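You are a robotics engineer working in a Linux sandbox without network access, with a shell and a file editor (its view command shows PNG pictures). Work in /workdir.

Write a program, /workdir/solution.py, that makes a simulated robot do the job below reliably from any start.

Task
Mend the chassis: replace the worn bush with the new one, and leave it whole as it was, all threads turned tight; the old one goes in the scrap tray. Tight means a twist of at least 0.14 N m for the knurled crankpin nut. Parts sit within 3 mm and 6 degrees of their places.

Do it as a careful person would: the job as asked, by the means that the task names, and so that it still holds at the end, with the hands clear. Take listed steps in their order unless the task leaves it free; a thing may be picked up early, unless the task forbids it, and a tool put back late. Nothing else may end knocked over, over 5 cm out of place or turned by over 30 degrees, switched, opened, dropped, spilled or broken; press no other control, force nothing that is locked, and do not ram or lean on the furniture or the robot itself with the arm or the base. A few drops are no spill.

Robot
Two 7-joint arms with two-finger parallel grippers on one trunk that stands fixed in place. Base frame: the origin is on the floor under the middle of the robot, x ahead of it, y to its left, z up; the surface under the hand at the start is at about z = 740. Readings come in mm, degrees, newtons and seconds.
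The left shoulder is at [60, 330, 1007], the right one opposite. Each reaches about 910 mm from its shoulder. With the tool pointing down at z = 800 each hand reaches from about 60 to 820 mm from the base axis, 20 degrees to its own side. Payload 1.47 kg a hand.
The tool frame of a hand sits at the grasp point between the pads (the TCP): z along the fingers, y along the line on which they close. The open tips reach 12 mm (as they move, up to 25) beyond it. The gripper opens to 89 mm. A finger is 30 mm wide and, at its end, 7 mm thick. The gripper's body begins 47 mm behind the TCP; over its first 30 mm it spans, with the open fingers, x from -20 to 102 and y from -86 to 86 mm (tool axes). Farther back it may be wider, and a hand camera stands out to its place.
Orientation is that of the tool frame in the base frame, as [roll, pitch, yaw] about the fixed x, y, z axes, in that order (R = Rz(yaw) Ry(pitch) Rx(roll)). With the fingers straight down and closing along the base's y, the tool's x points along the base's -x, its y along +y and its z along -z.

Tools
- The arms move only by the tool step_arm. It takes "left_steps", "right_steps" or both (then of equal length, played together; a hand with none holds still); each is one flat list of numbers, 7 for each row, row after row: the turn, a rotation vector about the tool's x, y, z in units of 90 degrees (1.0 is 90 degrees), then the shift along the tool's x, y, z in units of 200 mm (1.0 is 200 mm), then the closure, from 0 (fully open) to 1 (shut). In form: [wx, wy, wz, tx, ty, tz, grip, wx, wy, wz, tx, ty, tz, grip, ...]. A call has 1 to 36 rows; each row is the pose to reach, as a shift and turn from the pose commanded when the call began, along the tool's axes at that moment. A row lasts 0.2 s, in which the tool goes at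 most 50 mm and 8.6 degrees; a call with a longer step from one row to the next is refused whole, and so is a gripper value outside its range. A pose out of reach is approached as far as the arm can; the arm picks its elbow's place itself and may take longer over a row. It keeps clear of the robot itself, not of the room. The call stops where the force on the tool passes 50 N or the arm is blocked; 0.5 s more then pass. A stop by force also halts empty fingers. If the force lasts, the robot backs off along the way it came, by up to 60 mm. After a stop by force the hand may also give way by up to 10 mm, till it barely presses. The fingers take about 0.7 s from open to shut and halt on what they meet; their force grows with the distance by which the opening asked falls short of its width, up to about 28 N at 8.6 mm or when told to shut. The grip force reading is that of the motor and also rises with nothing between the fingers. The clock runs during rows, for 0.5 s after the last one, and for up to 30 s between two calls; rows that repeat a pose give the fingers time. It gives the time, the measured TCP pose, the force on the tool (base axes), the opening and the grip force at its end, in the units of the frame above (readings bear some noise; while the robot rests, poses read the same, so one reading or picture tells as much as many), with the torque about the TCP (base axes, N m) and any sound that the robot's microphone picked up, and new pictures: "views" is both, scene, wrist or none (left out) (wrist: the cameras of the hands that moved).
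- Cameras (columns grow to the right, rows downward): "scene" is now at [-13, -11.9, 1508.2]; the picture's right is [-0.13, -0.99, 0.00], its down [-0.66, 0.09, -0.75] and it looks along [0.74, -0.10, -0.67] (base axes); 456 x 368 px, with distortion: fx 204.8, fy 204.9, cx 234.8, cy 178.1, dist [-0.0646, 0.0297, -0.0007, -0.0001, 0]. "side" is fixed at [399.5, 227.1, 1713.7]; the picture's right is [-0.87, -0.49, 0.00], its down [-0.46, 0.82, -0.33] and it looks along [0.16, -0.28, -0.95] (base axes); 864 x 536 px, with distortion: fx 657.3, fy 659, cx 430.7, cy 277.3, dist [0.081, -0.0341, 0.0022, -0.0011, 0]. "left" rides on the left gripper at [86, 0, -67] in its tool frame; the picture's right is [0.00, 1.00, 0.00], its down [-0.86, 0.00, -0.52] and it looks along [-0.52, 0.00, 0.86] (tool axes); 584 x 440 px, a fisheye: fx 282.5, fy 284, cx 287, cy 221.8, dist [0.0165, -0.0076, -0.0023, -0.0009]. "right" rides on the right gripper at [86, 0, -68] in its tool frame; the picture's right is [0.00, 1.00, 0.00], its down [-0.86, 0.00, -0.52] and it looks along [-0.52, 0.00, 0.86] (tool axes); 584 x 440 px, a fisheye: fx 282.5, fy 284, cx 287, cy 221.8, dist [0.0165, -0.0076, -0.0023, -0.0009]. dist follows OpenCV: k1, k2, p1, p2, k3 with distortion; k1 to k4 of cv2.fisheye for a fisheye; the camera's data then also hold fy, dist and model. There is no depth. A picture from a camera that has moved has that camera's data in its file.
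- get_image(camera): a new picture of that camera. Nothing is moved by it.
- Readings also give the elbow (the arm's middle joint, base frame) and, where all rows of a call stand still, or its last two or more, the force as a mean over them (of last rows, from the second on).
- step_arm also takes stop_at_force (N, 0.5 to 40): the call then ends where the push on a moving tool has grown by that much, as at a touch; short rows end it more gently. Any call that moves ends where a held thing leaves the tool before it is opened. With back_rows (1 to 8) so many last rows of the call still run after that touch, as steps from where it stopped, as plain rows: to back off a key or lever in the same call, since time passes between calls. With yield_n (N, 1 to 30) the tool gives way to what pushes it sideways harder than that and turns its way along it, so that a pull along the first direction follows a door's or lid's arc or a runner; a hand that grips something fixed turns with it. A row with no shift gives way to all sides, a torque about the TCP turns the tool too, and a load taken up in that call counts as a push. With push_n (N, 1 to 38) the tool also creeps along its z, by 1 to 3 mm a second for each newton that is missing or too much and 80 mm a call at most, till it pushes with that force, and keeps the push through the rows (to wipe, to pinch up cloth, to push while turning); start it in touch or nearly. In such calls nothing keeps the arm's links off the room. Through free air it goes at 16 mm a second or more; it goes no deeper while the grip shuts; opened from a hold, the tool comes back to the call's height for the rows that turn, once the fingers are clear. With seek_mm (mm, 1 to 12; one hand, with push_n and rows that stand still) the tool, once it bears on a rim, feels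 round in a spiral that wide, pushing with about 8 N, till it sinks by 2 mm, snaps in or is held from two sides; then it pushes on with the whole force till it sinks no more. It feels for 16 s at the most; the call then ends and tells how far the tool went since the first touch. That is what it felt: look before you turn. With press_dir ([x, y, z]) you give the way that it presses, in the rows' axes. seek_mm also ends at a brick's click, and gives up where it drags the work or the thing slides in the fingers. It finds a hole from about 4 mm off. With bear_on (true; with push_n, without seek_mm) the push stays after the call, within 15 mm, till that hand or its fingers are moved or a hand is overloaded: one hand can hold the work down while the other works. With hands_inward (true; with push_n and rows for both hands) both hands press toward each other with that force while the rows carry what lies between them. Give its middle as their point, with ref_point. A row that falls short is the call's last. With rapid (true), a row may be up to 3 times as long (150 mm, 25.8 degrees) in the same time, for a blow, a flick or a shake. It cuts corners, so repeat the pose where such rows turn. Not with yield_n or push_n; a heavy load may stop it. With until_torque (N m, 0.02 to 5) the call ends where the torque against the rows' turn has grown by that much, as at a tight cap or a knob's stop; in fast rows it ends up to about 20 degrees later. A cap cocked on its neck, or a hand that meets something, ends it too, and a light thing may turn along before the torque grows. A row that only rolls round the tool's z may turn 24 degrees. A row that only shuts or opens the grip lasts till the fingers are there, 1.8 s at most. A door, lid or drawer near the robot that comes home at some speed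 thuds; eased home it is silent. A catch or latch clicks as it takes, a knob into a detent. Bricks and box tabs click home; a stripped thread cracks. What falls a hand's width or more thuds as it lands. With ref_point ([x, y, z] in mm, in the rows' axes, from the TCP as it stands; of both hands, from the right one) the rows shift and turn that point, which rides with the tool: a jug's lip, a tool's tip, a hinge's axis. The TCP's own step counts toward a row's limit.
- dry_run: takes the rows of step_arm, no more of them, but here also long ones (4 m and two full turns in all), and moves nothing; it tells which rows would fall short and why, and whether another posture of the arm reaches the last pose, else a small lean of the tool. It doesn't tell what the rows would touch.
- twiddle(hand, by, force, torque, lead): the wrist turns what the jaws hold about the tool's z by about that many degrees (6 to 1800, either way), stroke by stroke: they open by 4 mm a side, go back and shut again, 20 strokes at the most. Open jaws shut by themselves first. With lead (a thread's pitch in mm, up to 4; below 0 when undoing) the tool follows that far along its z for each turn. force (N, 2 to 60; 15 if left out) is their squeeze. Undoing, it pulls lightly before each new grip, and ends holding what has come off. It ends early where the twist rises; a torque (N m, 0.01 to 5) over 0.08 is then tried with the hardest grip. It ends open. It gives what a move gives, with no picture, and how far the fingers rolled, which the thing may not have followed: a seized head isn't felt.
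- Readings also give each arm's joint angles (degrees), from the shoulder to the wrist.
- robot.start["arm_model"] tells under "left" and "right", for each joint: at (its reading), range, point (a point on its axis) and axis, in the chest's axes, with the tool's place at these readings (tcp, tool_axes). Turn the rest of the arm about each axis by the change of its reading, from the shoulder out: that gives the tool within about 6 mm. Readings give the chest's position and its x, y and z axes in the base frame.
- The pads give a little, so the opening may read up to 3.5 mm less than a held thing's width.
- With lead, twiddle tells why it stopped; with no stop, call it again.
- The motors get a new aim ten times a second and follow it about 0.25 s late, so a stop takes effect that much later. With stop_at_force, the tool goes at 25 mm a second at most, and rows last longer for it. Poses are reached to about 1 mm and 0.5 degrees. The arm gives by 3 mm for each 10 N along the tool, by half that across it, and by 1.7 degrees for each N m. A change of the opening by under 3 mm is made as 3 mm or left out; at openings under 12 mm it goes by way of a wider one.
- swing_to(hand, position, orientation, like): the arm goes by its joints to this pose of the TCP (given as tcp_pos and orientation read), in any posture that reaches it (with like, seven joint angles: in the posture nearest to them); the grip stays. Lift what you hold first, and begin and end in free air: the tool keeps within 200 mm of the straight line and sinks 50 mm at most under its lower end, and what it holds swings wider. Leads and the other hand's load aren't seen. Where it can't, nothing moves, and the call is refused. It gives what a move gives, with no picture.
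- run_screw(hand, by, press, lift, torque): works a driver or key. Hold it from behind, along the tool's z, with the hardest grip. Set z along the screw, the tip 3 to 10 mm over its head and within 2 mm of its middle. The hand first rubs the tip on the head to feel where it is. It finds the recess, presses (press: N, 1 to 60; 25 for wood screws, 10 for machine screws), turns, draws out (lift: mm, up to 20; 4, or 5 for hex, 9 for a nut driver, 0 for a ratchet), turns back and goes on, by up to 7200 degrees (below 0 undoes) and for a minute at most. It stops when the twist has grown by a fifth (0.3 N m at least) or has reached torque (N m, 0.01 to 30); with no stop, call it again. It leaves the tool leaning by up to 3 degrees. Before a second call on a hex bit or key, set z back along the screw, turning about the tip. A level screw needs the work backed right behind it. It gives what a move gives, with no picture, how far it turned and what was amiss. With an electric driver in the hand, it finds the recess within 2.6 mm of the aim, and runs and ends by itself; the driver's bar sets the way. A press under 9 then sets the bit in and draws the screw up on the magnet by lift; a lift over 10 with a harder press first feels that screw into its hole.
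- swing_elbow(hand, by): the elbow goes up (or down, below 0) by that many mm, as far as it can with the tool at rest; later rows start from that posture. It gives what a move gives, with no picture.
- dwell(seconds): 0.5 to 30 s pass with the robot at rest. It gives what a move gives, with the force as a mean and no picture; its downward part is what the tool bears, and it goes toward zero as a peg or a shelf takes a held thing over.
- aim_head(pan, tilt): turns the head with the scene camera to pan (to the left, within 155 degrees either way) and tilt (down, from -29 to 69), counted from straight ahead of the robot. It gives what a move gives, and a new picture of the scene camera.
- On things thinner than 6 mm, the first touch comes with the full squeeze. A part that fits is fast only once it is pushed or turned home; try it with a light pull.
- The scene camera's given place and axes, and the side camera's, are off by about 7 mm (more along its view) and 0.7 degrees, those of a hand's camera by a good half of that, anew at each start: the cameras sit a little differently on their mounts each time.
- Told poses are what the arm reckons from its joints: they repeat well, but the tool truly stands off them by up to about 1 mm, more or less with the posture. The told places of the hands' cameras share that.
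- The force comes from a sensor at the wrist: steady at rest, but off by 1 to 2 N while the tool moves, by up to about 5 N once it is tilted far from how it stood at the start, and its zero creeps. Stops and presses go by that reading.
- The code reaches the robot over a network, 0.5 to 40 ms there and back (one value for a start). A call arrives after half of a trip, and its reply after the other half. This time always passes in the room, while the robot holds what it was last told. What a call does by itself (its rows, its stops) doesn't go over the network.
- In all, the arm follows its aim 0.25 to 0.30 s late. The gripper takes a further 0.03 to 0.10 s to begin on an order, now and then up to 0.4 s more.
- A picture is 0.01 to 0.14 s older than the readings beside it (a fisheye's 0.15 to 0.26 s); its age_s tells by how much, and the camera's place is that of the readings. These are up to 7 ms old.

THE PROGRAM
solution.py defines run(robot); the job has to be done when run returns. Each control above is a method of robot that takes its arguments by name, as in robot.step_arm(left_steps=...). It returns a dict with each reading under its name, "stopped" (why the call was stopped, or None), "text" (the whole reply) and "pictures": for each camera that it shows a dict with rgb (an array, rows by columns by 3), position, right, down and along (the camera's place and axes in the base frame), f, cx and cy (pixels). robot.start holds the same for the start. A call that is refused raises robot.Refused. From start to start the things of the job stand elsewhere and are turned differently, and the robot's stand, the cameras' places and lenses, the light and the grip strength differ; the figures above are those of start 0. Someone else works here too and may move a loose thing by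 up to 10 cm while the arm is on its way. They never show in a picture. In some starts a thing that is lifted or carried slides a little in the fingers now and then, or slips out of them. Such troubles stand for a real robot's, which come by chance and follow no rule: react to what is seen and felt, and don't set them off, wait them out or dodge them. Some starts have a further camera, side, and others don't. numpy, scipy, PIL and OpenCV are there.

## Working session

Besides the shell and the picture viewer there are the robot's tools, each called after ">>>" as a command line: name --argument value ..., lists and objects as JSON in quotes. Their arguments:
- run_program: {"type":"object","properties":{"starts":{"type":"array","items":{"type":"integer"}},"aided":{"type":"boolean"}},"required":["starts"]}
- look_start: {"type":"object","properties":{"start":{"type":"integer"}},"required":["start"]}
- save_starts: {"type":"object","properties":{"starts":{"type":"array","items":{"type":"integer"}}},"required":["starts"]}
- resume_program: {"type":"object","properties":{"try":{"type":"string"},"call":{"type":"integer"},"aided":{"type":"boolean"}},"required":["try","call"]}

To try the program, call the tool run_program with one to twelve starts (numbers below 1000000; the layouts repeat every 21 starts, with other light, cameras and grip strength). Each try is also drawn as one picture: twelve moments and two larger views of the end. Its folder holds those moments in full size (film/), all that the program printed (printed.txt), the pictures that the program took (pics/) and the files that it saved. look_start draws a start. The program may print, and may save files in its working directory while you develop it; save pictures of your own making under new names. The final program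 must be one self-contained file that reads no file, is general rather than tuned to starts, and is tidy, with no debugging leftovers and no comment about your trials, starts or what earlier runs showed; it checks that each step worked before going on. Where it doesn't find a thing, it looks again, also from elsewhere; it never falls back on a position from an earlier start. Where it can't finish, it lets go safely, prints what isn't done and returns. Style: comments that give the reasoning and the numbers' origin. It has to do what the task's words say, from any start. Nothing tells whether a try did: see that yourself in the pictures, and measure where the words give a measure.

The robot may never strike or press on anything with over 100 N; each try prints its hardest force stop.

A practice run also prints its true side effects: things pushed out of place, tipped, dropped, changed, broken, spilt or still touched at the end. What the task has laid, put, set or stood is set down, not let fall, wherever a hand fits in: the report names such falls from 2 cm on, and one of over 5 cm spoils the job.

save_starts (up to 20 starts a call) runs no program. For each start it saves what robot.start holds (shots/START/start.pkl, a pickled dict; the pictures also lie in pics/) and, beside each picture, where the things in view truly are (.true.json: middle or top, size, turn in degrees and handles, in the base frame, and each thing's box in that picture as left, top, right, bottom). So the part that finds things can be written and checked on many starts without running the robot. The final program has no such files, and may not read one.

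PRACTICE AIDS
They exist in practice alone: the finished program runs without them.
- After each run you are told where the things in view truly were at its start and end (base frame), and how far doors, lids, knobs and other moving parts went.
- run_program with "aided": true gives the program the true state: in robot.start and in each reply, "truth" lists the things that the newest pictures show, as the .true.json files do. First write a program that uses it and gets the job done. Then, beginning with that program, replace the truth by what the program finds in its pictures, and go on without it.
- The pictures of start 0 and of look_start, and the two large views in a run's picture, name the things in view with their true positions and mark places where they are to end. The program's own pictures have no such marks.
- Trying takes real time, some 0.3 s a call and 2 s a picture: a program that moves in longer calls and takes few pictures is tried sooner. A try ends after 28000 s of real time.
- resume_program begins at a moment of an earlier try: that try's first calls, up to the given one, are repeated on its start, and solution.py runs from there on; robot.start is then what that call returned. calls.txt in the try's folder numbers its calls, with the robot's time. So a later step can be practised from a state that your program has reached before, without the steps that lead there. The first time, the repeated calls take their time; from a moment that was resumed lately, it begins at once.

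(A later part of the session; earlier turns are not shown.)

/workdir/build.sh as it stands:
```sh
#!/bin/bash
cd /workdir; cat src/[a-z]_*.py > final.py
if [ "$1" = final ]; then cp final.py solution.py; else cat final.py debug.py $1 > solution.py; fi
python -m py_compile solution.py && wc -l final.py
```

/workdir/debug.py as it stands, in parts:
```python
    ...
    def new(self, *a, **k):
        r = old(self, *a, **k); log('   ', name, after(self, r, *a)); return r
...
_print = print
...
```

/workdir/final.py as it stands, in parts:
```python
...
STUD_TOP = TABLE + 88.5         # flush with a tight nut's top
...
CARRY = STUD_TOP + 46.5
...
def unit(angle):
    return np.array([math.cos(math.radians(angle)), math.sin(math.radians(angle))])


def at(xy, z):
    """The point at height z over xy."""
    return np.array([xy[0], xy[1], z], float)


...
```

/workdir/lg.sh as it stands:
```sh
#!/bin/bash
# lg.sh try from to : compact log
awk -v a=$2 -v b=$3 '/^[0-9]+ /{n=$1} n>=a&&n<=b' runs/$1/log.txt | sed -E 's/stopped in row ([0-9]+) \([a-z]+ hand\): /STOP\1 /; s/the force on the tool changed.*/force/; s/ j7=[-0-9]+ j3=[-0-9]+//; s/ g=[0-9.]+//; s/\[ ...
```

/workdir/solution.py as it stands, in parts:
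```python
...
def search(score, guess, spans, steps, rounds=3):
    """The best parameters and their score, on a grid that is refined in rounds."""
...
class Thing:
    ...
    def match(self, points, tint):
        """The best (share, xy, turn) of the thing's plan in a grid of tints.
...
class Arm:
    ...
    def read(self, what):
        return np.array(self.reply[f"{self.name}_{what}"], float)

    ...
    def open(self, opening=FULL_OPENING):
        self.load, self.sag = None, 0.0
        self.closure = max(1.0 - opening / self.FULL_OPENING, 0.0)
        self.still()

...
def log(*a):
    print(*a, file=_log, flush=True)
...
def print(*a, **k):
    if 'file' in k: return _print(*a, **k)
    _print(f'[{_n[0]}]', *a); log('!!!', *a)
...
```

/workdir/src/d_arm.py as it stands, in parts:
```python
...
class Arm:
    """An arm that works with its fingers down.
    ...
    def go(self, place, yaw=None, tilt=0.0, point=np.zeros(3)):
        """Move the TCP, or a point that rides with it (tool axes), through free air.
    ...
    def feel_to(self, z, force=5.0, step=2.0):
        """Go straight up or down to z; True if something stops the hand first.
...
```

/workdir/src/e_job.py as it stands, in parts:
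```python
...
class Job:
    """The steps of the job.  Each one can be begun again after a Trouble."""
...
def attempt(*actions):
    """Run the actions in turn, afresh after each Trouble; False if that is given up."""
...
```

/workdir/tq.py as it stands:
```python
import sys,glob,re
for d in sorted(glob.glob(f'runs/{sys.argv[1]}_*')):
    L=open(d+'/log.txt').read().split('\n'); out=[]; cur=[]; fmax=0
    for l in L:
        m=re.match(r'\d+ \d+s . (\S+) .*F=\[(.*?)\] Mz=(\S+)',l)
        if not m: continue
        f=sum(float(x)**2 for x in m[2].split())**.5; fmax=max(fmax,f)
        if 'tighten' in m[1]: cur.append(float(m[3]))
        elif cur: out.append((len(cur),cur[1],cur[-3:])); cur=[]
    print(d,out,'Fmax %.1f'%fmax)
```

>>> run_program --starts '[2002,2003,2005,2007,2008,2009,2010,2011,2012,2013,2014,2015]' --aided true

```text
start 2002: the program ran to its end; ended at 693 s after 360 calls; force stops 0; side effects: none; picture: runs/028_start2002/film.png
truly, at the start (base frame, mm): new bush middle [605.0, 230.0, 747.0], turned -33.0 degrees; crankpin bush middle [609.0, -170.0, 808.0], turned -90.0 degrees; short coupling rod middle [609.0, -70.0, 810.0], turned -90.0 degrees; knurled crankpin nut middle [609.0, 30.0, 822.0], turned -90.0 degrees; knurled crankpin nut middle [609.0, -170.0, 822.0], turned -90.0 degrees; worn bush middle [609.0, 30.0, 808.0], turned -90.0 degrees; tray top [567.0, -349.0, 744.0], turned -93.0 degrees; scrap tray middle [567.0, -349.0, 754.0], turned -93.0 degrees
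truly, at the end (base frame, mm): new bush middle [609.0, 30.0, 808.0], turned -51.0 degrees; crankpin bush middle [609.0, -170.0, 808.0], turned -90.0 degrees; short coupling rod middle [609.0, -70.0, 810.0], turned -90.0 degrees; knurled crankpin nut middle [609.0, 30.0, 822.0], turned 21.0 degrees; knurled crankpin nut middle [609.0, -170.0, 822.0], turned 104.0 degrees; worn bush middle [569.0, -349.0, 751.0], turned -125.0 degrees; tray top [567.0, -349.0, 744.0], turned -93.0 degrees; scrap tray middle [567.0, -349.0, 754.0], turned -93.0 degrees; chassis leaflet middle [847.0, -156.0, 873.0], turned -94.0 degrees; fire bar middle [395.0, -687.0, 764.0], turned 0.0 degrees
[245] Trouble: the right nut slipped from the fingers.
[301] Trouble: the right nut had to be turned over.
[360] The chassis is mended.
calls 360 real 888

start 2003: the program ran to its end; ended at 635 s after 321 calls; force stops 0; side effects: none; picture: runs/028_start2003/film.png
truly, at the start (base frame, mm): new bush middle [523.0, 308.0, 747.0], turned 137.0 degrees; crankpin bush middle [609.0, -20.0, 808.0], turned -90.0 degrees; short coupling rod middle [609.0, 80.0, 810.0], turned -90.0 degrees; knurled crankpin nut middle [609.0, 180.0, 822.0], turned -90.0 degrees; knurled crankpin nut middle [609.0, -20.0, 822.0], turned -90.0 degrees; worn bush middle [609.0, 180.0, 808.0], turned -90.0 degrees; tray top [600.0, -283.0, 744.0], turned -87.0 degrees; scrap tray middle [600.0, -283.0, 754.0], turned -87.0 degrees
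truly, at the end (base frame, mm): new bush middle [609.0, 180.0, 808.0], turned -121.0 degrees; crankpin bush middle [609.0, -20.0, 808.0], turned -90.0 degrees; short coupling rod middle [610.0, 81.0, 810.0], turned -90.0 degrees; knurled crankpin nut middle [609.0, 180.0, 822.0], turned 17.0 degrees; knurled crankpin nut middle [609.0, -20.0, 822.0], turned -37.0 degrees; worn bush middle [600.0, -285.0, 751.0], turned -144.0 degrees; tray top [600.0, -283.0, 744.0], turned -87.0 degrees; scrap tray middle [600.0, -283.0, 754.0], turned -87.0 degrees; fire bar middle [395.0, -537.0, 764.0], turned 0.0 degrees; fire bar middle [395.0, -570.0, 764.0], turned 0.0 degrees; fire bar middle [395.0, -603.0, 764.0], turned 0.0 degrees; fire bar middle [395.0, -636.0, 764.0], turned 0.0 degrees; fire bar middle [395.0, -669.0, 764.0], turned 0.0 degrees
[170] Trouble: the new bush does not show under the fingers.
[321] The chassis is mended.
calls 321 real 855

start 2005: the program ran to its end; ended at 772 s after 408 calls; force stops 0; side effects: none; picture: runs/028_start2005/film.png
truly, at the start (base frame, mm): new bush middle [514.0, 281.0, 747.0], turned -166.0 degrees; crankpin bush middle [609.0, 30.0, 808.0], turned -90.0 degrees; short coupling rod middle [609.0, 130.0, 810.0], turned -90.0 degrees; knurled crankpin nut middle [609.0, 230.0, 822.0], turned -90.0 degrees; knurled crankpin nut middle [609.0, 30.0, 822.0], turned -90.0 degrees; worn bush middle [609.0, 230.0, 808.0], turned -90.0 degrees; tray top [627.0, -176.0, 744.0], turned -74.0 degrees
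truly, at the end (base frame, mm): new bush middle [609.0, 231.0, 808.0], turned -170.0 degrees; crankpin bush middle [609.0, 30.0, 808.0], turned -89.0 degrees; short coupling rod middle [609.0, 130.0, 810.0], turned -90.0 degrees; knurled crankpin nut middle [609.0, 230.0, 822.0], turned 17.0 degrees; knurled crankpin nut middle [609.0, 30.0, 822.0], turned -175.0 degrees; worn bush middle [630.0, -178.0, 751.0], turned -139.0 degrees; tray top [627.0, -176.0, 744.0], turned -74.0 degrees; fire bar middle [395.0, -487.0, 764.0], turned 0.0 degrees; scrap tray middle [627.0, -176.0, 754.0], turned -74.0 degrees; fire bar middle [395.0, -520.0, 764.0], turned 0.0 degrees; fire bar middle [395.0, -553.0, 764.0], turned 0.0 degrees; chassis leaflet middle [832.0, 191.0, 873.0], turned -94.0 degrees; fire bar middle [395.0, -586.0, 764.0], turned 0.0 degrees; fire bar middle [395.0, -619.0, 764.0], turned 0.0 degrees
[264] Trouble: the right nut slipped from the fingers.
[288] Trouble: the right nut slipped from the fingers.
[348] Trouble: the right nut had to be turned over.
[408] The chassis is mended.
calls 408 real 988

start 2007: the program ran to its end; ended at 607 s after 305 calls; force stops 0; side effects: none; picture: runs/028_start2007/film.png
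truly, at the start (base frame, mm): new bush middle [458.0, 263.0, 747.0], turned -75.0 degrees; crankpin bush middle [609.0, -120.0, 808.0], turned -90.0 degrees; short coupling rod middle [609.0, -20.0, 810.0], turned -90.0 degrees; knurled crankpin nut middle [609.0, 80.0, 822.0], turned -90.0 degrees; knurled crankpin nut middle [609.0, -120.0, 822.0], turned -90.0 degrees; worn bush middle [609.0, 80.0, 808.0], turned -90.0 degrees; tray top [593.0, -336.0, 744.0], turned -81.0 degrees; scrap tray middle [593.0, -336.0, 754.0], turned -81.0 degrees
truly, at the end (base frame, mm): new bush middle [609.0, 80.0, 808.0], turned -89.0 degrees; crankpin bush middle [609.0, -120.0, 808.0], turned -90.0 degrees; short coupling rod middle [609.0, -20.0, 810.0], turned -90.0 degrees; knurled crankpin nut middle [609.0, 80.0, 822.0], turned 35.0 degrees; knurled crankpin nut middle [609.0, -120.0, 822.0], turned -34.0 degrees; worn bush middle [593.0, -346.0, 751.0], turned -128.0 degrees; tray top [594.0, -336.0, 744.0], turned -81.0 degrees; scrap tray middle [594.0, -336.0, 754.0], turned -81.0 degrees; fire bar middle [395.0, -637.0, 764.0], turned 0.0 degrees; chassis leaflet middle [859.0, -120.0, 873.0], turned -93.0 degrees; fire bar middle [395.0, -670.0, 764.0], turned 0.0 degrees
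[197] Trouble: the left nut does not show under the fingers.
[305] The chassis is mended.
calls 305 real 790

start 2008: the program ran to its end; ended at 635 s after 315 calls; force stops 0; side effects: none; picture: runs/028_start2008/film.png
truly, at the start (base frame, mm): new bush middle [708.0, 363.0, 747.0], turned 107.0 degrees; crankpin bush middle [659.0, -70.0, 808.0], turned -90.0 degrees; short coupling rod middle [659.0, 30.0, 810.0], turned -90.0 degrees; knurled crankpin nut middle [659.0, 130.0, 822.0], turned -90.0 degrees; knurled crankpin nut middle [659.0, -70.0, 822.0], turned -90.0 degrees; worn bush middle [659.0, 130.0, 808.0], turned -90.0 degrees; tray top [647.0, -265.0, 744.0], turned -74.0 degrees; scrap tray middle [647.0, -265.0, 754.0], turned -74.0 degrees
truly, at the end (base frame, mm): new bush middle [659.0, 130.0, 808.0], turned 88.0 degrees; crankpin bush middle [659.0, -70.0, 808.0], turned -90.0 degrees; short coupling rod middle [659.0, 30.0, 810.0], turned -90.0 degrees; knurled crankpin nut middle [659.0, 130.0, 822.0], turned 8.0 degrees; knurled crankpin nut middle [659.0, -70.0, 822.0], turned -26.0 degrees; worn bush middle [649.0, -265.0, 751.0], turned -139.0 degrees; tray top [647.0, -265.0, 744.0], turned -74.0 degrees; scrap tray middle [647.0, -265.0, 754.0], turned -74.0 degrees; fire bar middle [445.0, -587.0, 764.0], turned 0.0 degrees; fire bar middle [445.0, -620.0, 764.0], turned 0.0 degrees; fire bar middle [445.0, -653.0, 764.0], turned 0.0 degrees; fire bar middle [445.0, -686.0, 764.0], turned 0.0 degrees
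[132] Trouble: the worn bush slipped from the fingers.
[315] The chassis is mended.
calls 315 real 852

start 2009: the program ran to its end; ended at 603 s after 297 calls; force stops 0; side effects: none; picture: runs/028_start2009/film.png
truly, at the start (base frame, mm): new bush middle [637.0, 325.0, 747.0], turned 144.0 degrees; crankpin bush middle [659.0, -20.0, 808.0], turned -90.0 degrees; short coupling rod middle [659.0, 80.0, 810.0], turned -90.0 degrees; knurled crankpin nut middle [659.0, 180.0, 822.0], turned -90.0 degrees; knurled crankpin nut middle [659.0, -20.0, 822.0], turned -90.0 degrees; worn bush middle [659.0, 180.0, 808.0], turned -90.0 degrees; tray top [687.0, -282.0, 744.0], turned -74.0 degrees; scrap tray middle [687.0, -282.0, 754.0], turned -74.0 degrees
truly, at the end (base frame, mm): new bush middle [659.0, 180.0, 808.0], turned 130.0 degrees; crankpin bush middle [659.0, -20.0, 808.0], turned -90.0 degrees; short coupling rod middle [659.0, 80.0, 810.0], turned -90.0 degrees; knurled crankpin nut middle [659.0, 180.0, 822.0], turned 17.0 degrees; knurled crankpin nut middle [659.0, -20.0, 822.0], turned -37.0 degrees; worn bush middle [690.0, -282.0, 751.0], turned -156.0 degrees; tray top [687.0, -282.0, 744.0], turned -74.0 degrees; scrap tray middle [687.0, -282.0, 754.0], turned -74.0 degrees; fire bar middle [445.0, -537.0, 764.0], turned 0.0 degrees; fire bar middle [445.0, -570.0, 764.0], turned 0.0 degrees; fire bar middle [445.0, -603.0, 764.0], turned 0.0 degrees; fire bar middle [445.0, -636.0, 764.0], turned 0.0 degrees; fire bar middle [445.0, -669.0, 764.0], turned 0.0 degrees; chassis leaflet middle [892.0, 153.0, 873.0], turned -79.0 degrees
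[297] The chassis is mended.
calls 297 real 827

start 2010: the program ran to its end; ended at 612 s after 301 calls; force stops 0; side effects: none; picture: runs/028_start2010/film.png
truly, at the start (base frame, mm): new bush middle [605.0, 309.0, 747.0], turned 113.0 degrees; crankpin bush middle [659.0, -20.0, 808.0], turned -90.0 degrees; short coupling rod middle [659.0, 80.0, 810.0], turned -90.0 degrees; knurled crankpin nut middle [659.0, 180.0, 822.0], turned -90.0 degrees; knurled crankpin nut middle [659.0, -20.0, 822.0], turned -90.0 degrees; worn bush middle [659.0, 180.0, 808.0], turned -90.0 degrees; tray top [709.0, -261.0, 744.0], turned -53.0 degrees
truly, at the end (base frame, mm): new bush middle [659.0, 180.0, 808.0], turned 102.0 degrees; crankpin bush middle [659.0, -20.0, 808.0], turned -90.0 degrees; short coupling rod middle [659.0, 80.0, 810.0], turned -90.0 degrees; knurled crankpin nut middle [659.0, 180.0, 822.0], turned 14.0 degrees; knurled crankpin nut middle [659.0, -20.0, 822.0], turned -39.0 degrees; worn bush middle [712.0, -261.0, 751.0], turned -139.0 degrees; tray top [709.0, -261.0, 744.0], turned -53.0 degrees; scrap tray middle [709.0, -261.0, 754.0], turned -53.0 degrees; fire bar middle [445.0, -537.0, 764.0], turned 0.0 degrees; fire bar middle [445.0, -570.0, 764.0], turned 0.0 degrees; fire bar middle [445.0, -603.0, 764.0], turned 0.0 degrees; fire bar middle [445.0, -636.0, 764.0], turned 0.0 degrees; fire bar middle [445.0, -669.0, 764.0], turned 0.0 degrees
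[301] The chassis is mended.
calls 301 real 806

start 2011: the program ran to its end; ended at 623 s after 320 calls; force stops 0; side effects: none; picture: runs/028_start2011/film.png
truly, at the start (base frame, mm): new bush middle [430.0, 271.0, 747.0], turned -168.0 degrees; crankpin bush middle [609.0, -70.0, 808.0], turned -90.0 degrees; short coupling rod middle [609.0, 30.0, 810.0], turned -90.0 degrees; knurled crankpin nut middle [609.0, 130.0, 822.0], turned -90.0 degrees; knurled crankpin nut middle [609.0, -70.0, 822.0], turned -90.0 degrees; worn bush middle [609.0, 130.0, 808.0], turned -90.0 degrees; tray top [514.0, -303.0, 744.0], turned -117.0 degrees; scrap tray middle [514.0, -303.0, 754.0], turned -117.0 degrees
truly, at the end (base frame, mm): new bush middle [609.0, 130.0, 808.0], turned -177.0 degrees; crankpin bush middle [609.0, -70.0, 808.0], turned -90.0 degrees; short coupling rod middle [609.0, 30.0, 810.0], turned -90.0 degrees; knurled crankpin nut middle [609.0, 130.0, 822.0], turned 25.0 degrees; knurled crankpin nut middle [609.0, -70.0, 822.0], turned -44.0 degrees; worn bush middle [517.0, -305.0, 751.0], turned -136.0 degrees; tray top [514.0, -303.0, 744.0], turned -117.0 degrees; scrap tray middle [514.0, -303.0, 754.0], turned -117.0 degrees; fire bar middle [395.0, -587.0, 764.0], turned 0.0 degrees; fire bar middle [395.0, -620.0, 764.0], turned 0.0 degrees; fire bar middle [395.0, -653.0, 764.0], turned 0.0 degrees; fire bar middle [395.0, -686.0, 764.0], turned 0.0 degrees
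[259] Trouble: the right nut does not show under the fingers.
[320] The chassis is mended.
calls 320 real 829

start 2012: the program ran to its end; ended at 604 s after 289 calls; force stops 0; side effects: none; picture: runs/028_start2012/film.png
truly, at the start (base frame, mm): new bush middle [664.0, 380.0, 747.0], turned -138.0 degrees; crankpin bush middle [659.0, 30.0, 808.0], turned -90.0 degrees; short coupling rod middle [659.0, 130.0, 810.0], turned -90.0 degrees; knurled crankpin nut middle [659.0, 230.0, 822.0], turned -90.0 degrees; knurled crankpin nut middle [659.0, 30.0, 822.0], turned -90.0 degrees; worn bush middle [659.0, 230.0, 808.0], turned -90.0 degrees; tray top [530.0, -180.0, 744.0], turned -91.0 degrees; scrap tray middle [530.0, -180.0, 754.0], turned -91.0 degrees
truly, at the end (base frame, mm): new bush middle [659.0, 231.0, 808.0], turned -153.0 degrees; crankpin bush middle [659.0, 30.0, 808.0], turned -91.0 degrees; short coupling rod middle [659.0, 130.0, 810.0], turned -90.0 degrees; knurled crankpin nut middle [659.0, 230.0, 822.0], turned 15.0 degrees; knurled crankpin nut middle [659.0, 30.0, 822.0], turned 27.0 degrees; worn bush middle [529.0, -185.0, 751.0], turned -128.0 degrees; tray top [530.0, -180.0, 744.0], turned -91.0 degrees; fire bar middle [445.0, -487.0, 764.0], turned 0.0 degrees; fire bar middle [445.0, -520.0, 764.0], turned 0.0 degrees; scrap tray middle [530.0, -180.0, 754.0], turned -91.0 degrees; fire bar middle [445.0, -553.0, 764.0], turned 0.0 degrees; fire bar middle [445.0, -586.0, 764.0], turned 0.0 degrees; fire bar middle [445.0, -619.0, 764.0], turned 0.0 degrees; chassis leaflet middle [899.0, 193.0, 873.0], turned -100.0 degrees
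[289] The chassis is mended.
calls 289 real 810

start 2013: the program ran to its end; ended at 616 s after 297 calls; force stops 0; side effects: none; picture: runs/028_start2013/film.png
truly, at the start (base frame, mm): new bush middle [539.0, 336.0, 747.0], turned 25.0 degrees; crankpin bush middle [659.0, 30.0, 808.0], turned -90.0 degrees; short coupling rod middle [659.0, 130.0, 810.0], turned -90.0 degrees; knurled crankpin nut middle [659.0, 230.0, 822.0], turned -90.0 degrees; knurled crankpin nut middle [659.0, 30.0, 822.0], turned -90.0 degrees; worn bush middle [659.0, 230.0, 808.0], turned -90.0 degrees; tray top [714.0, -222.0, 744.0], turned -52.0 degrees
truly, at the end (base frame, mm): new bush middle [659.0, 230.0, 808.0], turned 15.0 degrees; crankpin bush middle [659.0, 30.0, 808.0], turned -90.0 degrees; short coupling rod middle [660.0, 130.0, 810.0], turned -90.0 degrees; knurled crankpin nut middle [659.0, 230.0, 822.0], turned 21.0 degrees; knurled crankpin nut middle [659.0, 30.0, 822.0], turned 32.0 degrees; worn bush middle [718.0, -221.0, 751.0], turned -140.0 degrees; tray top [714.0, -222.0, 744.0], turned -52.0 degrees; fire bar middle [445.0, -487.0, 764.0], turned 0.0 degrees; fire bar middle [445.0, -520.0, 764.0], turned 0.0 degrees; scrap tray middle [714.0, -222.0, 754.0], turned -52.0 degrees; fire bar middle [445.0, -553.0, 764.0], turned 0.0 degrees; fire bar middle [445.0, -586.0, 764.0], turned 0.0 degrees; fire bar middle [445.0, -619.0, 764.0], turned 0.0 degrees; chassis leaflet middle [877.0, 215.0, 873.0], turned -89.0 degrees
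[297] The chassis is mended.
calls 297 real 828

start 2014: the program ran to its end; ended at 562 s after 278 calls; force stops 0; side effects: none; picture: runs/028_start2014/film.png
truly, at the start (base frame, mm): new bush middle [510.0, 388.0, 747.0], turned 178.0 degrees; crankpin bush middle [609.0, -20.0, 808.0], turned -90.0 degrees; short coupling rod middle [609.0, 80.0, 810.0], turned -90.0 degrees; knurled crankpin nut middle [609.0, 180.0, 822.0], turned -90.0 degrees; knurled crankpin nut middle [609.0, -20.0, 822.0], turned -90.0 degrees; worn bush middle [609.0, 180.0, 808.0], turned -90.0 degrees; tray top [499.0, -103.0, 744.0], turned -91.0 degrees; scrap tray middle [499.0, -103.0, 754.0], turned -91.0 degrees
truly, at the end (base frame, mm): new bush middle [609.0, 180.0, 808.0], turned 157.0 degrees; crankpin bush middle [609.0, -20.0, 808.0], turned -90.0 degrees; short coupling rod middle [609.0, 80.0, 810.0], turned -90.0 degrees; knurled crankpin nut middle [609.0, 180.0, 822.0], turned 14.0 degrees; knurled crankpin nut middle [609.0, -20.0, 822.0], turned -40.0 degrees; worn bush middle [504.0, -110.0, 751.0], turned -120.0 degrees; tray top [499.0, -103.0, 744.0], turned -91.0 degrees; fire bar middle [395.0, -537.0, 764.0], turned 0.0 degrees; fire bar middle [395.0, -570.0, 764.0], turned 0.0 degrees; scrap tray middle [499.0, -103.0, 754.0], turned -91.0 degrees; fire bar middle [395.0, -603.0, 764.0], turned 0.0 degrees; fire bar middle [395.0, -636.0, 764.0], turned 0.0 degrees; chassis leaflet middle [862.0, 122.0, 873.0], turned -83.0 degrees; fire bar middle [395.0, -669.0, 764.0], turned 0.0 degrees
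[278] The chassis is mended.
calls 278 real 784

start 2015: the program ran to its end; ended at 593 s after 288 calls; force stops 0; side effects: none; picture: runs/028_start2015/film.png
truly, at the start (base frame, mm): new bush middle [495.0, 289.0, 747.0], turned -88.0 degrees; crankpin bush middle [609.0, -20.0, 808.0], turned -90.0 degrees; short coupling rod middle [609.0, 80.0, 810.0], turned -90.0 degrees; knurled crankpin nut middle [609.0, 180.0, 822.0], turned -90.0 degrees; knurled crankpin nut middle [609.0, -20.0, 822.0], turned -90.0 degrees; worn bush middle [609.0, 180.0, 808.0], turned -90.0 degrees; tray top [538.0, -225.0, 744.0], turned -105.0 degrees; scrap tray middle [538.0, -225.0, 754.0], turned -105.0 degrees
truly, at the end (base frame, mm): new bush middle [609.0, 180.0, 808.0], turned -98.0 degrees; crankpin bush middle [609.0, -20.0, 808.0], turned -90.0 degrees; short coupling rod middle [609.0, 79.0, 810.0], turned -90.0 degrees; knurled crankpin nut middle [609.0, 180.0, 822.0], turned 17.0 degrees; knurled crankpin nut middle [609.0, -20.0, 822.0], turned -37.0 degrees; worn bush middle [548.0, -222.0, 751.0], turned -137.0 degrees; tray top [538.0, -225.0, 744.0], turned -105.0 degrees; scrap tray middle [538.0, -225.0, 754.0], turned -105.0 degrees; fire bar middle [395.0, -537.0, 764.0], turned 0.0 degrees; fire bar middle [395.0, -570.0, 764.0], turned 0.0 degrees; fire bar middle [395.0, -603.0, 764.0], turned 0.0 degrees; chassis leaflet middle [851.0, 150.0, 873.0], turned -95.0 degrees; fire bar middle [395.0, -636.0, 764.0], turned 0.0 degrees; fire bar middle [395.0, -669.0, 764.0], turned 0.0 degrees
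[288] The chassis is mended.
calls 288 real 787
```

```bash
cd /workdir && grep -h "fit rod.*spans=(3, 0, 8" runs/028_*/log.txt | sed -E 's/.*score=([0-9.]+).*dz=([-0-9.]+).*/\1 \2/' | sort -n | tr '\n' ';'; echo; grep -h "fit .*\(nut\|bush\).*spans=(0, 0, 8" runs/028_*/log.txt | sed -E 's/.*score=([0-9.]+).*dz=([-0-9.]+).*/\1 \2/' | sort -n | tr '\n' ';'; echo; python tq.py 028 | sed -E 's/\(2, [-0-9.]+, \[[-0-9., ]+\]\), //g' | cut -c1-150; cat > x7.py <<'E'

# force the tipped-rod branch: press one end of the held rod down on a stud / the table
def run(robot):
    job = Job(robot)
    old = Job.lift; done = []
    real_gauge = Arm.gauge
    def gauge(arm):
        if arm.load is job.rod and len(done) < 2 and (len(done) == 0 or job.new.on_pin):
            done.append(1)
            # tip it for real: lower one eye on to the left stud, off the rod's own eye
            here, yaw = arm.tcp, arm.yaw
            stud = job.nuts[0].home
            way = unit(job.rod.home_turn)
            arm.go(at(stud - 70.0 * way, CARRY), yaw)
            arm.feel_to(STUD_TOP + arm.grasp - 14.0, force=20.0, step=2.0)
            arm.go(at(arm.tcp, CARRY + 30)); arm.go(at(here, CARRY + 30)); arm.go(at(here, CARRY))
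        return real_gauge(arm)
    Arm.gauge = gauge
    steps = list(job.steps())
    while steps and attempt(job.let_go, job.find_again, steps[0][1]):
        steps.pop(0)
    attempt(job.let_go, *(arm.retire for arm in job.arms))
    _print('left over', [n for n, _ in steps])
E
./build.sh x7.py
```

```text
0.37 -0.0;0.37 0.3;0.38 0.0;0.39 -3.7;0.39 0.0;0.39 0.5;0.39 0.6;0.39 0.9;0.40 0.1;0.40 0.4;0.40 0.6;0.41 -0.3;0.41 0.4;0.41 0.5;0.41 0.8;0.42 -0.8;0.43 -1.6;0.43 0.1;0.44 -0.4;0.44 -5.3;0.44 0.0;0.44 0.2;0.45 0.7;0.46 -0.1;0.46 0.0;0.46 0.0;0.46 0.3;0.46 0.5;0.47 0.0;0.47 0.2;0.49 -0.0;0.49 0.4;0.50 0.1;0.54 0.0;0.54 0.6;0.57 0.8;
0.28 0.6;0.28 1.5;0.30 0.8;0.31 -0.5;0.31 0.0;0.31 0.1;0.31 0.7;0.31 0.9;0.31 1.0;0.32 -0.0;0.32 0.1;0.32 0.3;0.32 0.6;0.32 0.6;0.32 0.8;0.33 -0.0;0.33 0.6;0.33 1.4;0.34 -0.0;0.34 0.3;0.34 1.6;0.35 -0.1;0.35 -0.1;0.35 1.1;0.36 0.5;0.37 -1.1;0.37 0.9;0.39 0.7;0.39 0.8;0.40 0.0;0.40 0.6;0.40 0.9;0.41 0.3;0.41 1.6;0.42 0.5;0.42 0.8;0.42 1.3;0.44 -4.1;0.45 -3.6;0.45 0.0;0.47 0.3;
runs/028_start2002 [(5, 0.17, [0.2, 0.22, 0.22])] Fmax 3.6
runs/028_start2003 [(3, 0.19, [0.18, 0.19, 0.24]), (12, 0.18, [0.22, 0.22, 0.27])] Fmax 4.2
runs/028_start2005 [(6, 0.14, [0.19, 0.21, 0.21]), (6, 0.17, [0.21, 0.19, 0.27])] Fmax 3.6
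runs/028_start2007 [(9, 0.19, [0.21, 0.22, 0.26]), (4, 0.18, [0.18, 0.23, 0.23])] Fmax 3.7
runs/028_start2008 [(5, 0.21, [0.24, 0.22, 0.25]), (4, 0.18, [0.18, 0.22, 0.22])] Fmax 3.7
runs/028_start2009 [(4, 0.21, [0.21, 0.24, 0.24]), (7, 0.14, [0.2, 0.22, 0.24])] Fmax 3.5
runs/028_start2010 [(4, 0.16, [0.16, 0.19, 0.22]), (12, 0.21, [0.19, 0.21, 0.26])] Fmax 4.6
runs/028_start2011 [(4, 0.21, [0.21, 0.26, 0.24]), (3, 0.19, [0.2, 0.19, 0.28])] Fmax 3.8
runs/028_start2012 [(5, 0.21, [0.19, 0.24, 0.21]), (9, 0.1, [0.21, 0.25, 0.31])] Fmax 4.1
runs/028_start2013 [(4, 0.22, [0.22, 0.24, 0.25]), (2, 0.23, [0.23, 0.23])] Fmax 4.2
runs/028_start2014 [(5, 0.18, [0.19, 0.21, 0.22]), (3, 0.19, [0.17, 0.19, 0.23])] Fmax 3.2
runs/028_start2015 [(3, 0.22, [0.19, 0.22, 0.25])] Fmax 3.9
1393 final.py
```

>>> run_program --starts '[2016,2018,2019,2020]' --aided true

```text
start 2016: the program ran to its end; ended at 661 s after 330 calls; force stops 0; side effects: none; picture: runs/029_start2016/film.png
truly, at the start (base frame, mm): new bush middle [732.0, 236.0, 747.0], turned -63.0 degrees; crankpin bush middle [659.0, -120.0, 808.0], turned -90.0 degrees; short coupling rod middle [659.0, -20.0, 810.0], turned -90.0 degrees; knurled crankpin nut middle [659.0, 80.0, 822.0], turned -90.0 degrees; knurled crankpin nut middle [659.0, -120.0, 822.0], turned -90.0 degrees; worn bush middle [659.0, 80.0, 808.0], turned -90.0 degrees; tray top [521.0, -252.0, 744.0], turned -109.0 degrees; scrap tray middle [521.0, -252.0, 754.0], turned -109.0 degrees
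truly, at the end (base frame, mm): new bush middle [659.0, 81.0, 808.0], turned -77.0 degrees; crankpin bush middle [659.0, -119.0, 808.0], turned -89.0 degrees; short coupling rod middle [659.0, -19.0, 810.0], turned -90.0 degrees; knurled crankpin nut middle [659.0, 80.0, 822.0], turned 21.0 degrees; knurled crankpin nut middle [659.0, -120.0, 822.0], turned -33.0 degrees; worn bush middle [522.0, -254.0, 751.0], turned -128.0 degrees; tray top [521.0, -252.0, 744.0], turned -109.0 degrees; scrap tray middle [521.0, -252.0, 754.0], turned -109.0 degrees; fire bar middle [445.0, -637.0, 764.0], turned 0.0 degrees; fire bar middle [445.0, -670.0, 764.0], turned 0.0 degrees; fire bar middle [445.0, -703.0, 764.0], turned 0.0 degrees
[200] Trouble: the rod slipped from the fingers.
left over []

start 2018: the program ran to its end; ended at 630 s after 307 calls; force stops 0; side effects: none; picture: runs/029_start2018/film.png
truly, at the start (base frame, mm): new bush middle [699.0, 380.0, 747.0], turned -86.0 degrees; crankpin bush middle [609.0, 30.0, 808.0], turned -90.0 degrees; short coupling rod middle [609.0, 130.0, 810.0], turned -90.0 degrees; knurled crankpin nut middle [609.0, 230.0, 822.0], turned -90.0 degrees; knurled crankpin nut middle [609.0, 30.0, 822.0], turned -90.0 degrees; worn bush middle [609.0, 230.0, 808.0], turned -90.0 degrees; tray top [625.0, -203.0, 744.0], turned -89.0 degrees; scrap tray middle [625.0, -203.0, 754.0], turned -89.0 degrees
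truly, at the end (base frame, mm): new bush middle [609.0, 230.0, 808.0], turned -101.0 degrees; crankpin bush middle [609.0, 30.0, 808.0], turned -90.0 degrees; short coupling rod middle [609.0, 130.0, 810.0], turned -90.0 degrees; knurled crankpin nut middle [609.0, 230.0, 822.0], turned 21.0 degrees; knurled crankpin nut middle [609.0, 30.0, 822.0], turned 23.0 degrees; worn bush middle [624.0, -207.0, 751.0], turned -140.0 degrees; tray top [625.0, -203.0, 744.0], turned -89.0 degrees; scrap tray middle [625.0, -203.0, 754.0], turned -89.0 degrees; fire bar middle [395.0, -487.0, 764.0], turned 0.0 degrees; fire bar middle [395.0, -520.0, 764.0], turned 0.0 degrees; fire bar middle [395.0, -553.0, 764.0], turned 0.0 degrees; fire bar middle [395.0, -586.0, 764.0], turned 0.0 degrees; fire bar middle [395.0, -619.0, 764.0], turned 0.0 degrees
left over []

start 2019: the program ran to its end; ended at 653 s after 330 calls; force stops 0; side effects: none; picture: runs/029_start2019/film.png
truly, at the start (base frame, mm): new bush middle [484.0, 102.0, 747.0], turned 62.0 degrees; crankpin bush middle [659.0, -170.0, 808.0], turned -90.0 degrees; short coupling rod middle [659.0, -70.0, 810.0], turned -90.0 degrees; knurled crankpin nut middle [659.0, 30.0, 822.0], turned -90.0 degrees; knurled crankpin nut middle [659.0, -170.0, 822.0], turned -90.0 degrees; worn bush middle [659.0, 30.0, 808.0], turned -90.0 degrees; tray top [561.0, -23.0, 744.0], turned 87.0 degrees; scrap tray middle [561.0, -23.0, 754.0], turned 87.0 degrees
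truly, at the end (base frame, mm): new bush middle [659.0, 30.0, 808.0], turned 64.0 degrees; crankpin bush middle [659.0, -170.0, 808.0], turned -90.0 degrees; short coupling rod middle [660.0, -70.0, 810.0], turned -90.0 degrees; knurled crankpin nut middle [659.0, 30.0, 822.0], turned 33.0 degrees; knurled crankpin nut middle [659.0, -170.0, 822.0], turned -32.0 degrees; worn bush middle [560.0, -23.0, 751.0], turned -100.0 degrees; tray top [561.0, -23.0, 744.0], turned 87.0 degrees; fire bar middle [445.0, -687.0, 764.0], turned 0.0 degrees; scrap tray middle [561.0, -23.0, 754.0], turned 87.0 degrees
[180] Trouble: the rod slipped from the fingers.
[204] Trouble: the right hand fell short of [660. -40. 905.]: out of reach.
left over []

start 2020: the program ran to its end; ended at 1309 s after 660 calls; force stops 0; side effects: none; picture: runs/029_start2020/film.png
truly, at the start (base frame, mm): new bush middle [506.0, 105.0, 747.0], turned -176.0 degrees; crankpin bush middle [609.0, -20.0, 808.0], turned -90.0 degrees; short coupling rod middle [609.0, 80.0, 810.0], turned -90.0 degrees; knurled crankpin nut middle [609.0, 180.0, 822.0], turned -90.0 degrees; knurled crankpin nut middle [609.0, -20.0, 822.0], turned -90.0 degrees; worn bush middle [609.0, 180.0, 808.0], turned -90.0 degrees; tray top [495.0, -252.0, 744.0], turned -91.0 degrees; scrap tray middle [495.0, -252.0, 754.0], turned -91.0 degrees
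truly, at the end (base frame, mm): new bush middle [506.0, 105.0, 747.0], turned -176.0 degrees; crankpin bush middle [609.0, -20.0, 808.0], turned -89.0 degrees; short coupling rod middle [566.0, 112.0, 778.0], turned -63.0 degrees; knurled crankpin nut middle [492.0, 251.0, 746.0], turned 19.0 degrees; knurled crankpin nut middle [471.0, -70.0, 746.0], turned -29.0 degrees; worn bush middle [609.0, 180.0, 808.0], turned -90.0 degrees; tray top [495.0, -252.0, 744.0], turned -91.0 degrees; scrap tray middle [495.0, -252.0, 754.0], turned -91.0 degrees; fire bar middle [395.0, -537.0, 764.0], turned 0.0 degrees; fire bar middle [395.0, -570.0, 764.0], turned 0.0 degrees; chassis leaflet middle [860.0, 176.0, 873.0], turned -92.0 degrees; fire bar middle [395.0, -603.0, 764.0], turned 0.0 degrees; fire bar middle [395.0, -636.0, 764.0], turned 0.0 degrees; fire bar middle [395.0, -669.0, 764.0], turned 0.0 degrees
[109] Trouble: the rod slipped from the fingers.
[171] Trouble: the rod is nowhere to be seen.
[232] Trouble: the rod is nowhere to be seen.
[293] Trouble: the rod is nowhere to be seen.
[354] Trouble: the rod is nowhere to be seen.
[415] Trouble: the rod is nowhere to be seen.
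[476] Trouble: the rod is nowhere to be seen.
[537] Trouble: the rod is nowhere to be seen.
[598] Trouble: the rod is nowhere to be seen.
[659] Trouble: the rod is nowhere to be seen.
left over ['taking off the rod', 'picking out the worn bush', 'putting the worn bush in the tray', 'fitting the new bush', 'fitting the rod', 'tightening the left nut', 'tightening the right nut']
```

```bash
cd /workdir && ./lg.sh 029_start2020 102 128 200 | grep -v "^ [|]" | sed -E 's/ T .*(shortcou\S+).*/ T \1/'; echo; ./lg.sh 029_start2018 108 120 200 | grep -v "^ [|]" | sed -E 's/ T .*(shortcou\S+).*/ T \1/'
```

```text
102 233s l go<take<lift p=[609.3 79.1 875. ] yaw=90 F=[-0.2 -0.1 0.1] Mz=0.00 w=29.5 
103 236s l feel_to<take<lift p=[609. 79.5 831.6] yaw=90 F=[-0.1 -0.2 0.1] Mz=0.01 w=29.5 
104 237s l still<shut<shut_on p=[609.1 79.6 831.6] yaw=90 F=[0. -0.2 0. ] Mz=0.01 w=16.0 
105 240s l feel_to<lift<remove_rod p=[609.4 79.5 861.9] yaw=90 F=[-0.2 -0.1 -3. ] Mz=0.00 w=16.0 
106 241s l go<rise<lift p=[608.4 80.2 873.9] yaw=90 F=[-0.2 -0.2 -3.4] Mz=0.01 w=16.0 
107 242s l go<gauge<lift p=[609.2 109.1 875.6] yaw=90 F=[0. 0.2 -2.9] Mz=0.01 w=16.0 
108 246s l feel_to<gauge<lift p=[610.9 108.9 845.8] yaw=90 F=[-1.4 0.6 5.1] Mz=0.09 w=16.0 
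109 247s l go<gauge<lift p=[610. 110.3 900.9] yaw=90 F=[-0.2 -0.1 0. ] Mz=0.00 w=0.0 STOP2 the held thing left the tool; the commanded pose is now the measured one
!!! Trouble: the rod slipped from the fingers.
110 248s l still<open<let_go p=[610. 110.2 900.9] yaw=90 F=[-0.2 -0.1 0. ] Mz=0.00 w=38.0 
111 250s l roll<go<travel p=[610.5 110.1 900.8] yaw=13 F=[-0.3 -0.3 0.2] Mz=-0.01 w=38.0 
112 251s l go<travel<look_at p=[609.3 110.6 875.2] yaw=13 F=[-0.2 0.1 -0.1] Mz=0.01 w=38.0 
113 252s l still<open<look_at p=[609.4 110.5 875.2] yaw=13 F=[-0.1 0. 0. ] Mz=0.01 w=60.0 
114 253s l still<look<look p=[609.4 110.5 875.3] yaw=13 F=[0. 0.1 0.1] Mz=0.01 w=60.0 
 T shortcou[566,112,778]y-63t16
 match rod share=0.42 [572.5 117.8] 120
115 256s l roll<go<travel p=[609.5 110.6 875.5] yaw=93 F=[-0.4 -0.2 0.1] Mz=0.01 w=60.0 
116 257s l go<travel<take p=[609.8 80.4 874.6] yaw=90 F=[-0.2 0.1 -0.2] Mz=0.01 w=60.0 
117 259s l still<open<take p=[608.5 79.6 874.7] yaw=90 F=[-0.2 0. -0.1] Mz=0.01 w=30.0 
118 260s l still<look<look p=[608.6 79.6 874.8] yaw=90 F=[-0.2 0. -0.1] Mz=0.01 w=30.0 
 T shortcou[566,112,778]y-63t16
 fit rod score=0.21 [605.59, 78.25, 805.0] dz=0.0 turn=93.63 spans=(8, 8, 0, 4)
119 261s l go<take<felt_on_pin p=[605.3 78.2 874.7] yaw=94 F=[-0.4 -0.5 0.1] Mz=0.01 w=30.0 
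120 264s l feel_to<take<felt_on_pin p=[605.9 78.2 831.6] yaw=94 F=[-0.3 -0.1 0.1] Mz=0.01 w=30.0 
121 265s l still<shut<shut_on p=[605.9 78.2 831.6] yaw=94 F=[-0.1 0. 0.1] Mz=0.01 w=0.0 
122 266s l still<open<let_go p=[605.9 78.2 831.6] yaw=94 F=[-0.2 0. 0. ] Mz=0.01 w=38.0 
123 267s l go<rise<let_go p=[605.6 78.5 874.8] yaw=94 F=[-0.3 -0.1 -0.1] Mz=0.00 w=38.0 
124 268s l go<travel<take p=[609.8 80. 875.2] yaw=90 F=[-0.3 -0.2 -0.1] Mz=0.01 w=38.0 
125 269s l still<open<take p=[609.6 79.9 875.2] yaw=90 F=[-0.3 -0.2 0. ] Mz=0.00 w=30.0 
126 270s l still<look<look p=[609.6 80. 875.1] yaw=90 F=[-0.3 -0.1 0. ] Mz=0.01 w=30.0 
 T shortcou[566,112,778]y-63t16
 fit rod score=0.23 [615.98, 79.95, 816.5] dz=0.0 turn=85.93 spans=(8, 8, 0, 4)
127 271s l go<take<felt_on_pin p=[615.9 79.6 875.5] yaw=86 F=[-0.1 -0.1 -0.2] Mz=0.02 w=30.0 
128 273s l feel_to<take<felt_on_pin p=[615.4 79.3 843.3] yaw=86 F=[-0.3 -0.2 0.1] Mz=0.01 w=30.0 

108 247s l still<open<set_down p=[490.8 -49.8 767.3] yaw=-6 F=[0.1 -0.2 -0.2] Mz=0.00 w=40.0 
109 249s l go<rise<set_down p=[489.8 -49.3 874.8] yaw=-6 F=[-0.1 -0.3 -0.2] Mz=-0.01 w=40.0 
110 250s l roll<go<travel p=[491.1 -49.6 875.2] yaw=68 F=[0.1 -0.4 -0.2] Mz=0.00 w=40.0 
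111 253s l go<travel<take p=[607.8 129.3 875.7] yaw=90 F=[0. -0.1 -0.1] Mz=0.00 w=40.0 
112 254s l still<open<take p=[608.5 130.4 875.6] yaw=90 F=[0.1 -0.2 0. ] Mz=-0.01 w=30.1 
113 255s l still<look<look p=[608.5 130.4 875.6] yaw=90 F=[0.1 -0.2 -0.1] Mz=-0.01 w=30.1 
 T shortcou[609,130,810]y-90t0
 fit rod score=0.52 [609.16, 130.2, 805.0] dz=0.0 turn=90.09 spans=(8, 8, 0, 4)
114 256s l go<take<lift p=[608.5 130.3 875.6] yaw=90 F=[-0.1 0. -0.2] Mz=-0.01 w=30.1 
115 259s l feel_to<take<lift p=[608.9 130.5 832. ] yaw=90 F=[0.3 0. 0. ] Mz=-0.01 w=30.1 
116 260s l still<shut<shut_on p=[608.8 130.5 831.9] yaw=90 F=[-0.2 0.1 0.2] Mz=0.00 w=16.0 
117 263s l feel_to<lift<remove_rod p=[608.4 130.7 861.3] yaw=90 F=[0. -0.2 -3.2] Mz=-0.01 w=16.0 
118 264s l go<rise<lift p=[608.8 130.5 875.3] yaw=90 F=[0.3 0. -3.5] Mz=-0.02 w=16.0 
119 265s l go<gauge<lift p=[609.1 160.8 875. ] yaw=90 F=[-0.1 -0.1 -3.3] Mz=0.00 w=16.0 
120 269s l feel_to<gauge<lift p=[610.2 159.8 846.5] yaw=90 F=[-1.4 0.9 4.7] Mz=0.08 w=16.0 
```

```bash
cd /workdir && cat > t18.py <<'E'
import glob,re,collections
import numpy as np
n=0; C=collections.Counter()
for d in sorted(glob.glob('runs/0*')):
    try: L=open(d+'/log.txt').read().split('\n')
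    except: continue
    if 'x7' in open(d+'/solution.py').read() or d[5:8]=='029': continue
    n+=1; calls=[]
    for i,l in enumerate(L):
        if re.match(r'\d+ \d+s',l): calls.append(l)
        if 'slipped from' in l and 'left the tool' in calls[-1]:
            P=lambda l: np.array(re.search(r'p=\[(.*?)\]',l)[1].split(),float)
            a,b=P(calls[-2]),P(calls[-1])
            print(d[5:],l[17:].split(' slipped')[0],calls[-1].split()[3],'row',re.search(r'row (\d+)',calls[-1])[1],'moved',np.round(b-a).astype(int),'at',b.round().astype(int),'prev',calls[-2].split()[3].split('<')[1])
print(n)
E
python t18.py | cut -c1-150
```

```text
011_start0 worn bush go<travel<park row 14 moved [-85 -20   1] at [573  60 875] prev lift
015_start10 worn bush go<travel<park row 6 moved [ -66 -182    1] at [542  47 875] prev lift
015_start11 right nut go<travel<park row 4 moved [-130  -50   -2] at [529 -70 874] prev remove_nut
015_start4 rod go<travel<park row 6 moved [-219   25    4] at [392 109 875] prev travel
015_start7 rod go<lift<fetch row 3 moved [  1   0 106] at [392 -30 874] prev shut
017_start0 left nut go<flip<fit_nut row 1 moved [ 0  0 26] at [370 -28 797] prev shut_on
017_start0 left nut go<rise<lift row 3 moved [  1  -1 109] at [372 -11 876] prev shut_on
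017_start3 left nut go<flip<put_on_pin row 1 moved [0 1 2] at [371 -26 799] prev flip
018_start10 right nut go<flip<fit_nut row 1 moved [0 0 0] at [403  82 800] prev flip
019_start30 worn bush go<rise<lift row 3 moved [  0  -1 104] at [551   9 875] prev shut_on
019_start37 left nut go<rise<travel row 1 moved [ 0 -1 16] at [609 130 875] prev comes_off
020_start16 pped from the fingers feel_to<lift<run row 11 moved [ 0  0 30] at [609  30 861] prev shut_on
022_start0 new bush go<rise<lift row 3 moved [  0   1 105] at [326 142 876] prev shut
022_start1 worn bush go<rise<lift row 3 moved [  0   0 104] at [539 133 875] prev shut
022_start1 new bush feel_to<set_down<put_aside row 18 moved [  1   0 -84] at [331 289 792] prev look
022_start4 new bush go<rise<lift row 3 moved [ -1   0 103] at [506 106 874] prev shut
022_start8 new bush go<travel<put_on_pin row 8 moved [ 272 -127    0] at [609 180 874] prev rise
023_start13 left nut go<rise<lift row 3 moved [  0   0 107] at [531 191 874] prev shut
023_start8 new bush go<travel<put_on_pin row 1 moved [ 5 -7 -1] at [528 300 875] prev rise
024_start10 worn bush feel_to<lift<fetch row 5 moved [ 0  0 10] at [609 230 841] prev shut
025_start43 worn bush go<travel<put_in_tray row 1 moved [-3 -7  1] at [655 122 875] prev rise
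025_start47 new bush go<rise<lift row 3 moved [  1   0 106] at [488 259 876] prev shut
027_start2002 rod go<rise<lift row 1 moved [ 0  0 14] at [608 -69 875] prev lift
027_start2003 rod go<travel<put_aside row 4 moved [-129  -29    1] at [480  51 876] prev rise
027_start2003 rod go<rise<lift row 3 moved [  0  -1 109] at [565  60 876] prev shut
027_start2005 left nut go<travel<put_aside row 5 moved [-78 161  -1] at [530 391 875] prev go
028_start2002 right nut go<rise<lift row 3 moved [  0   0 109] at [ 470 -190  875] prev shut
028_start2005 right nut go<rise<lift row 3 moved [  0   0 109] at [491 -51 876] prev shut
028_start2005 right nut go<rise<lift row 3 moved [  0   0 109] at [ 484 -110  875] prev shut
028_start2008 worn bush go<rise<lift row 1 moved [1 0 4] at [659 130 870] prev lift
134
```

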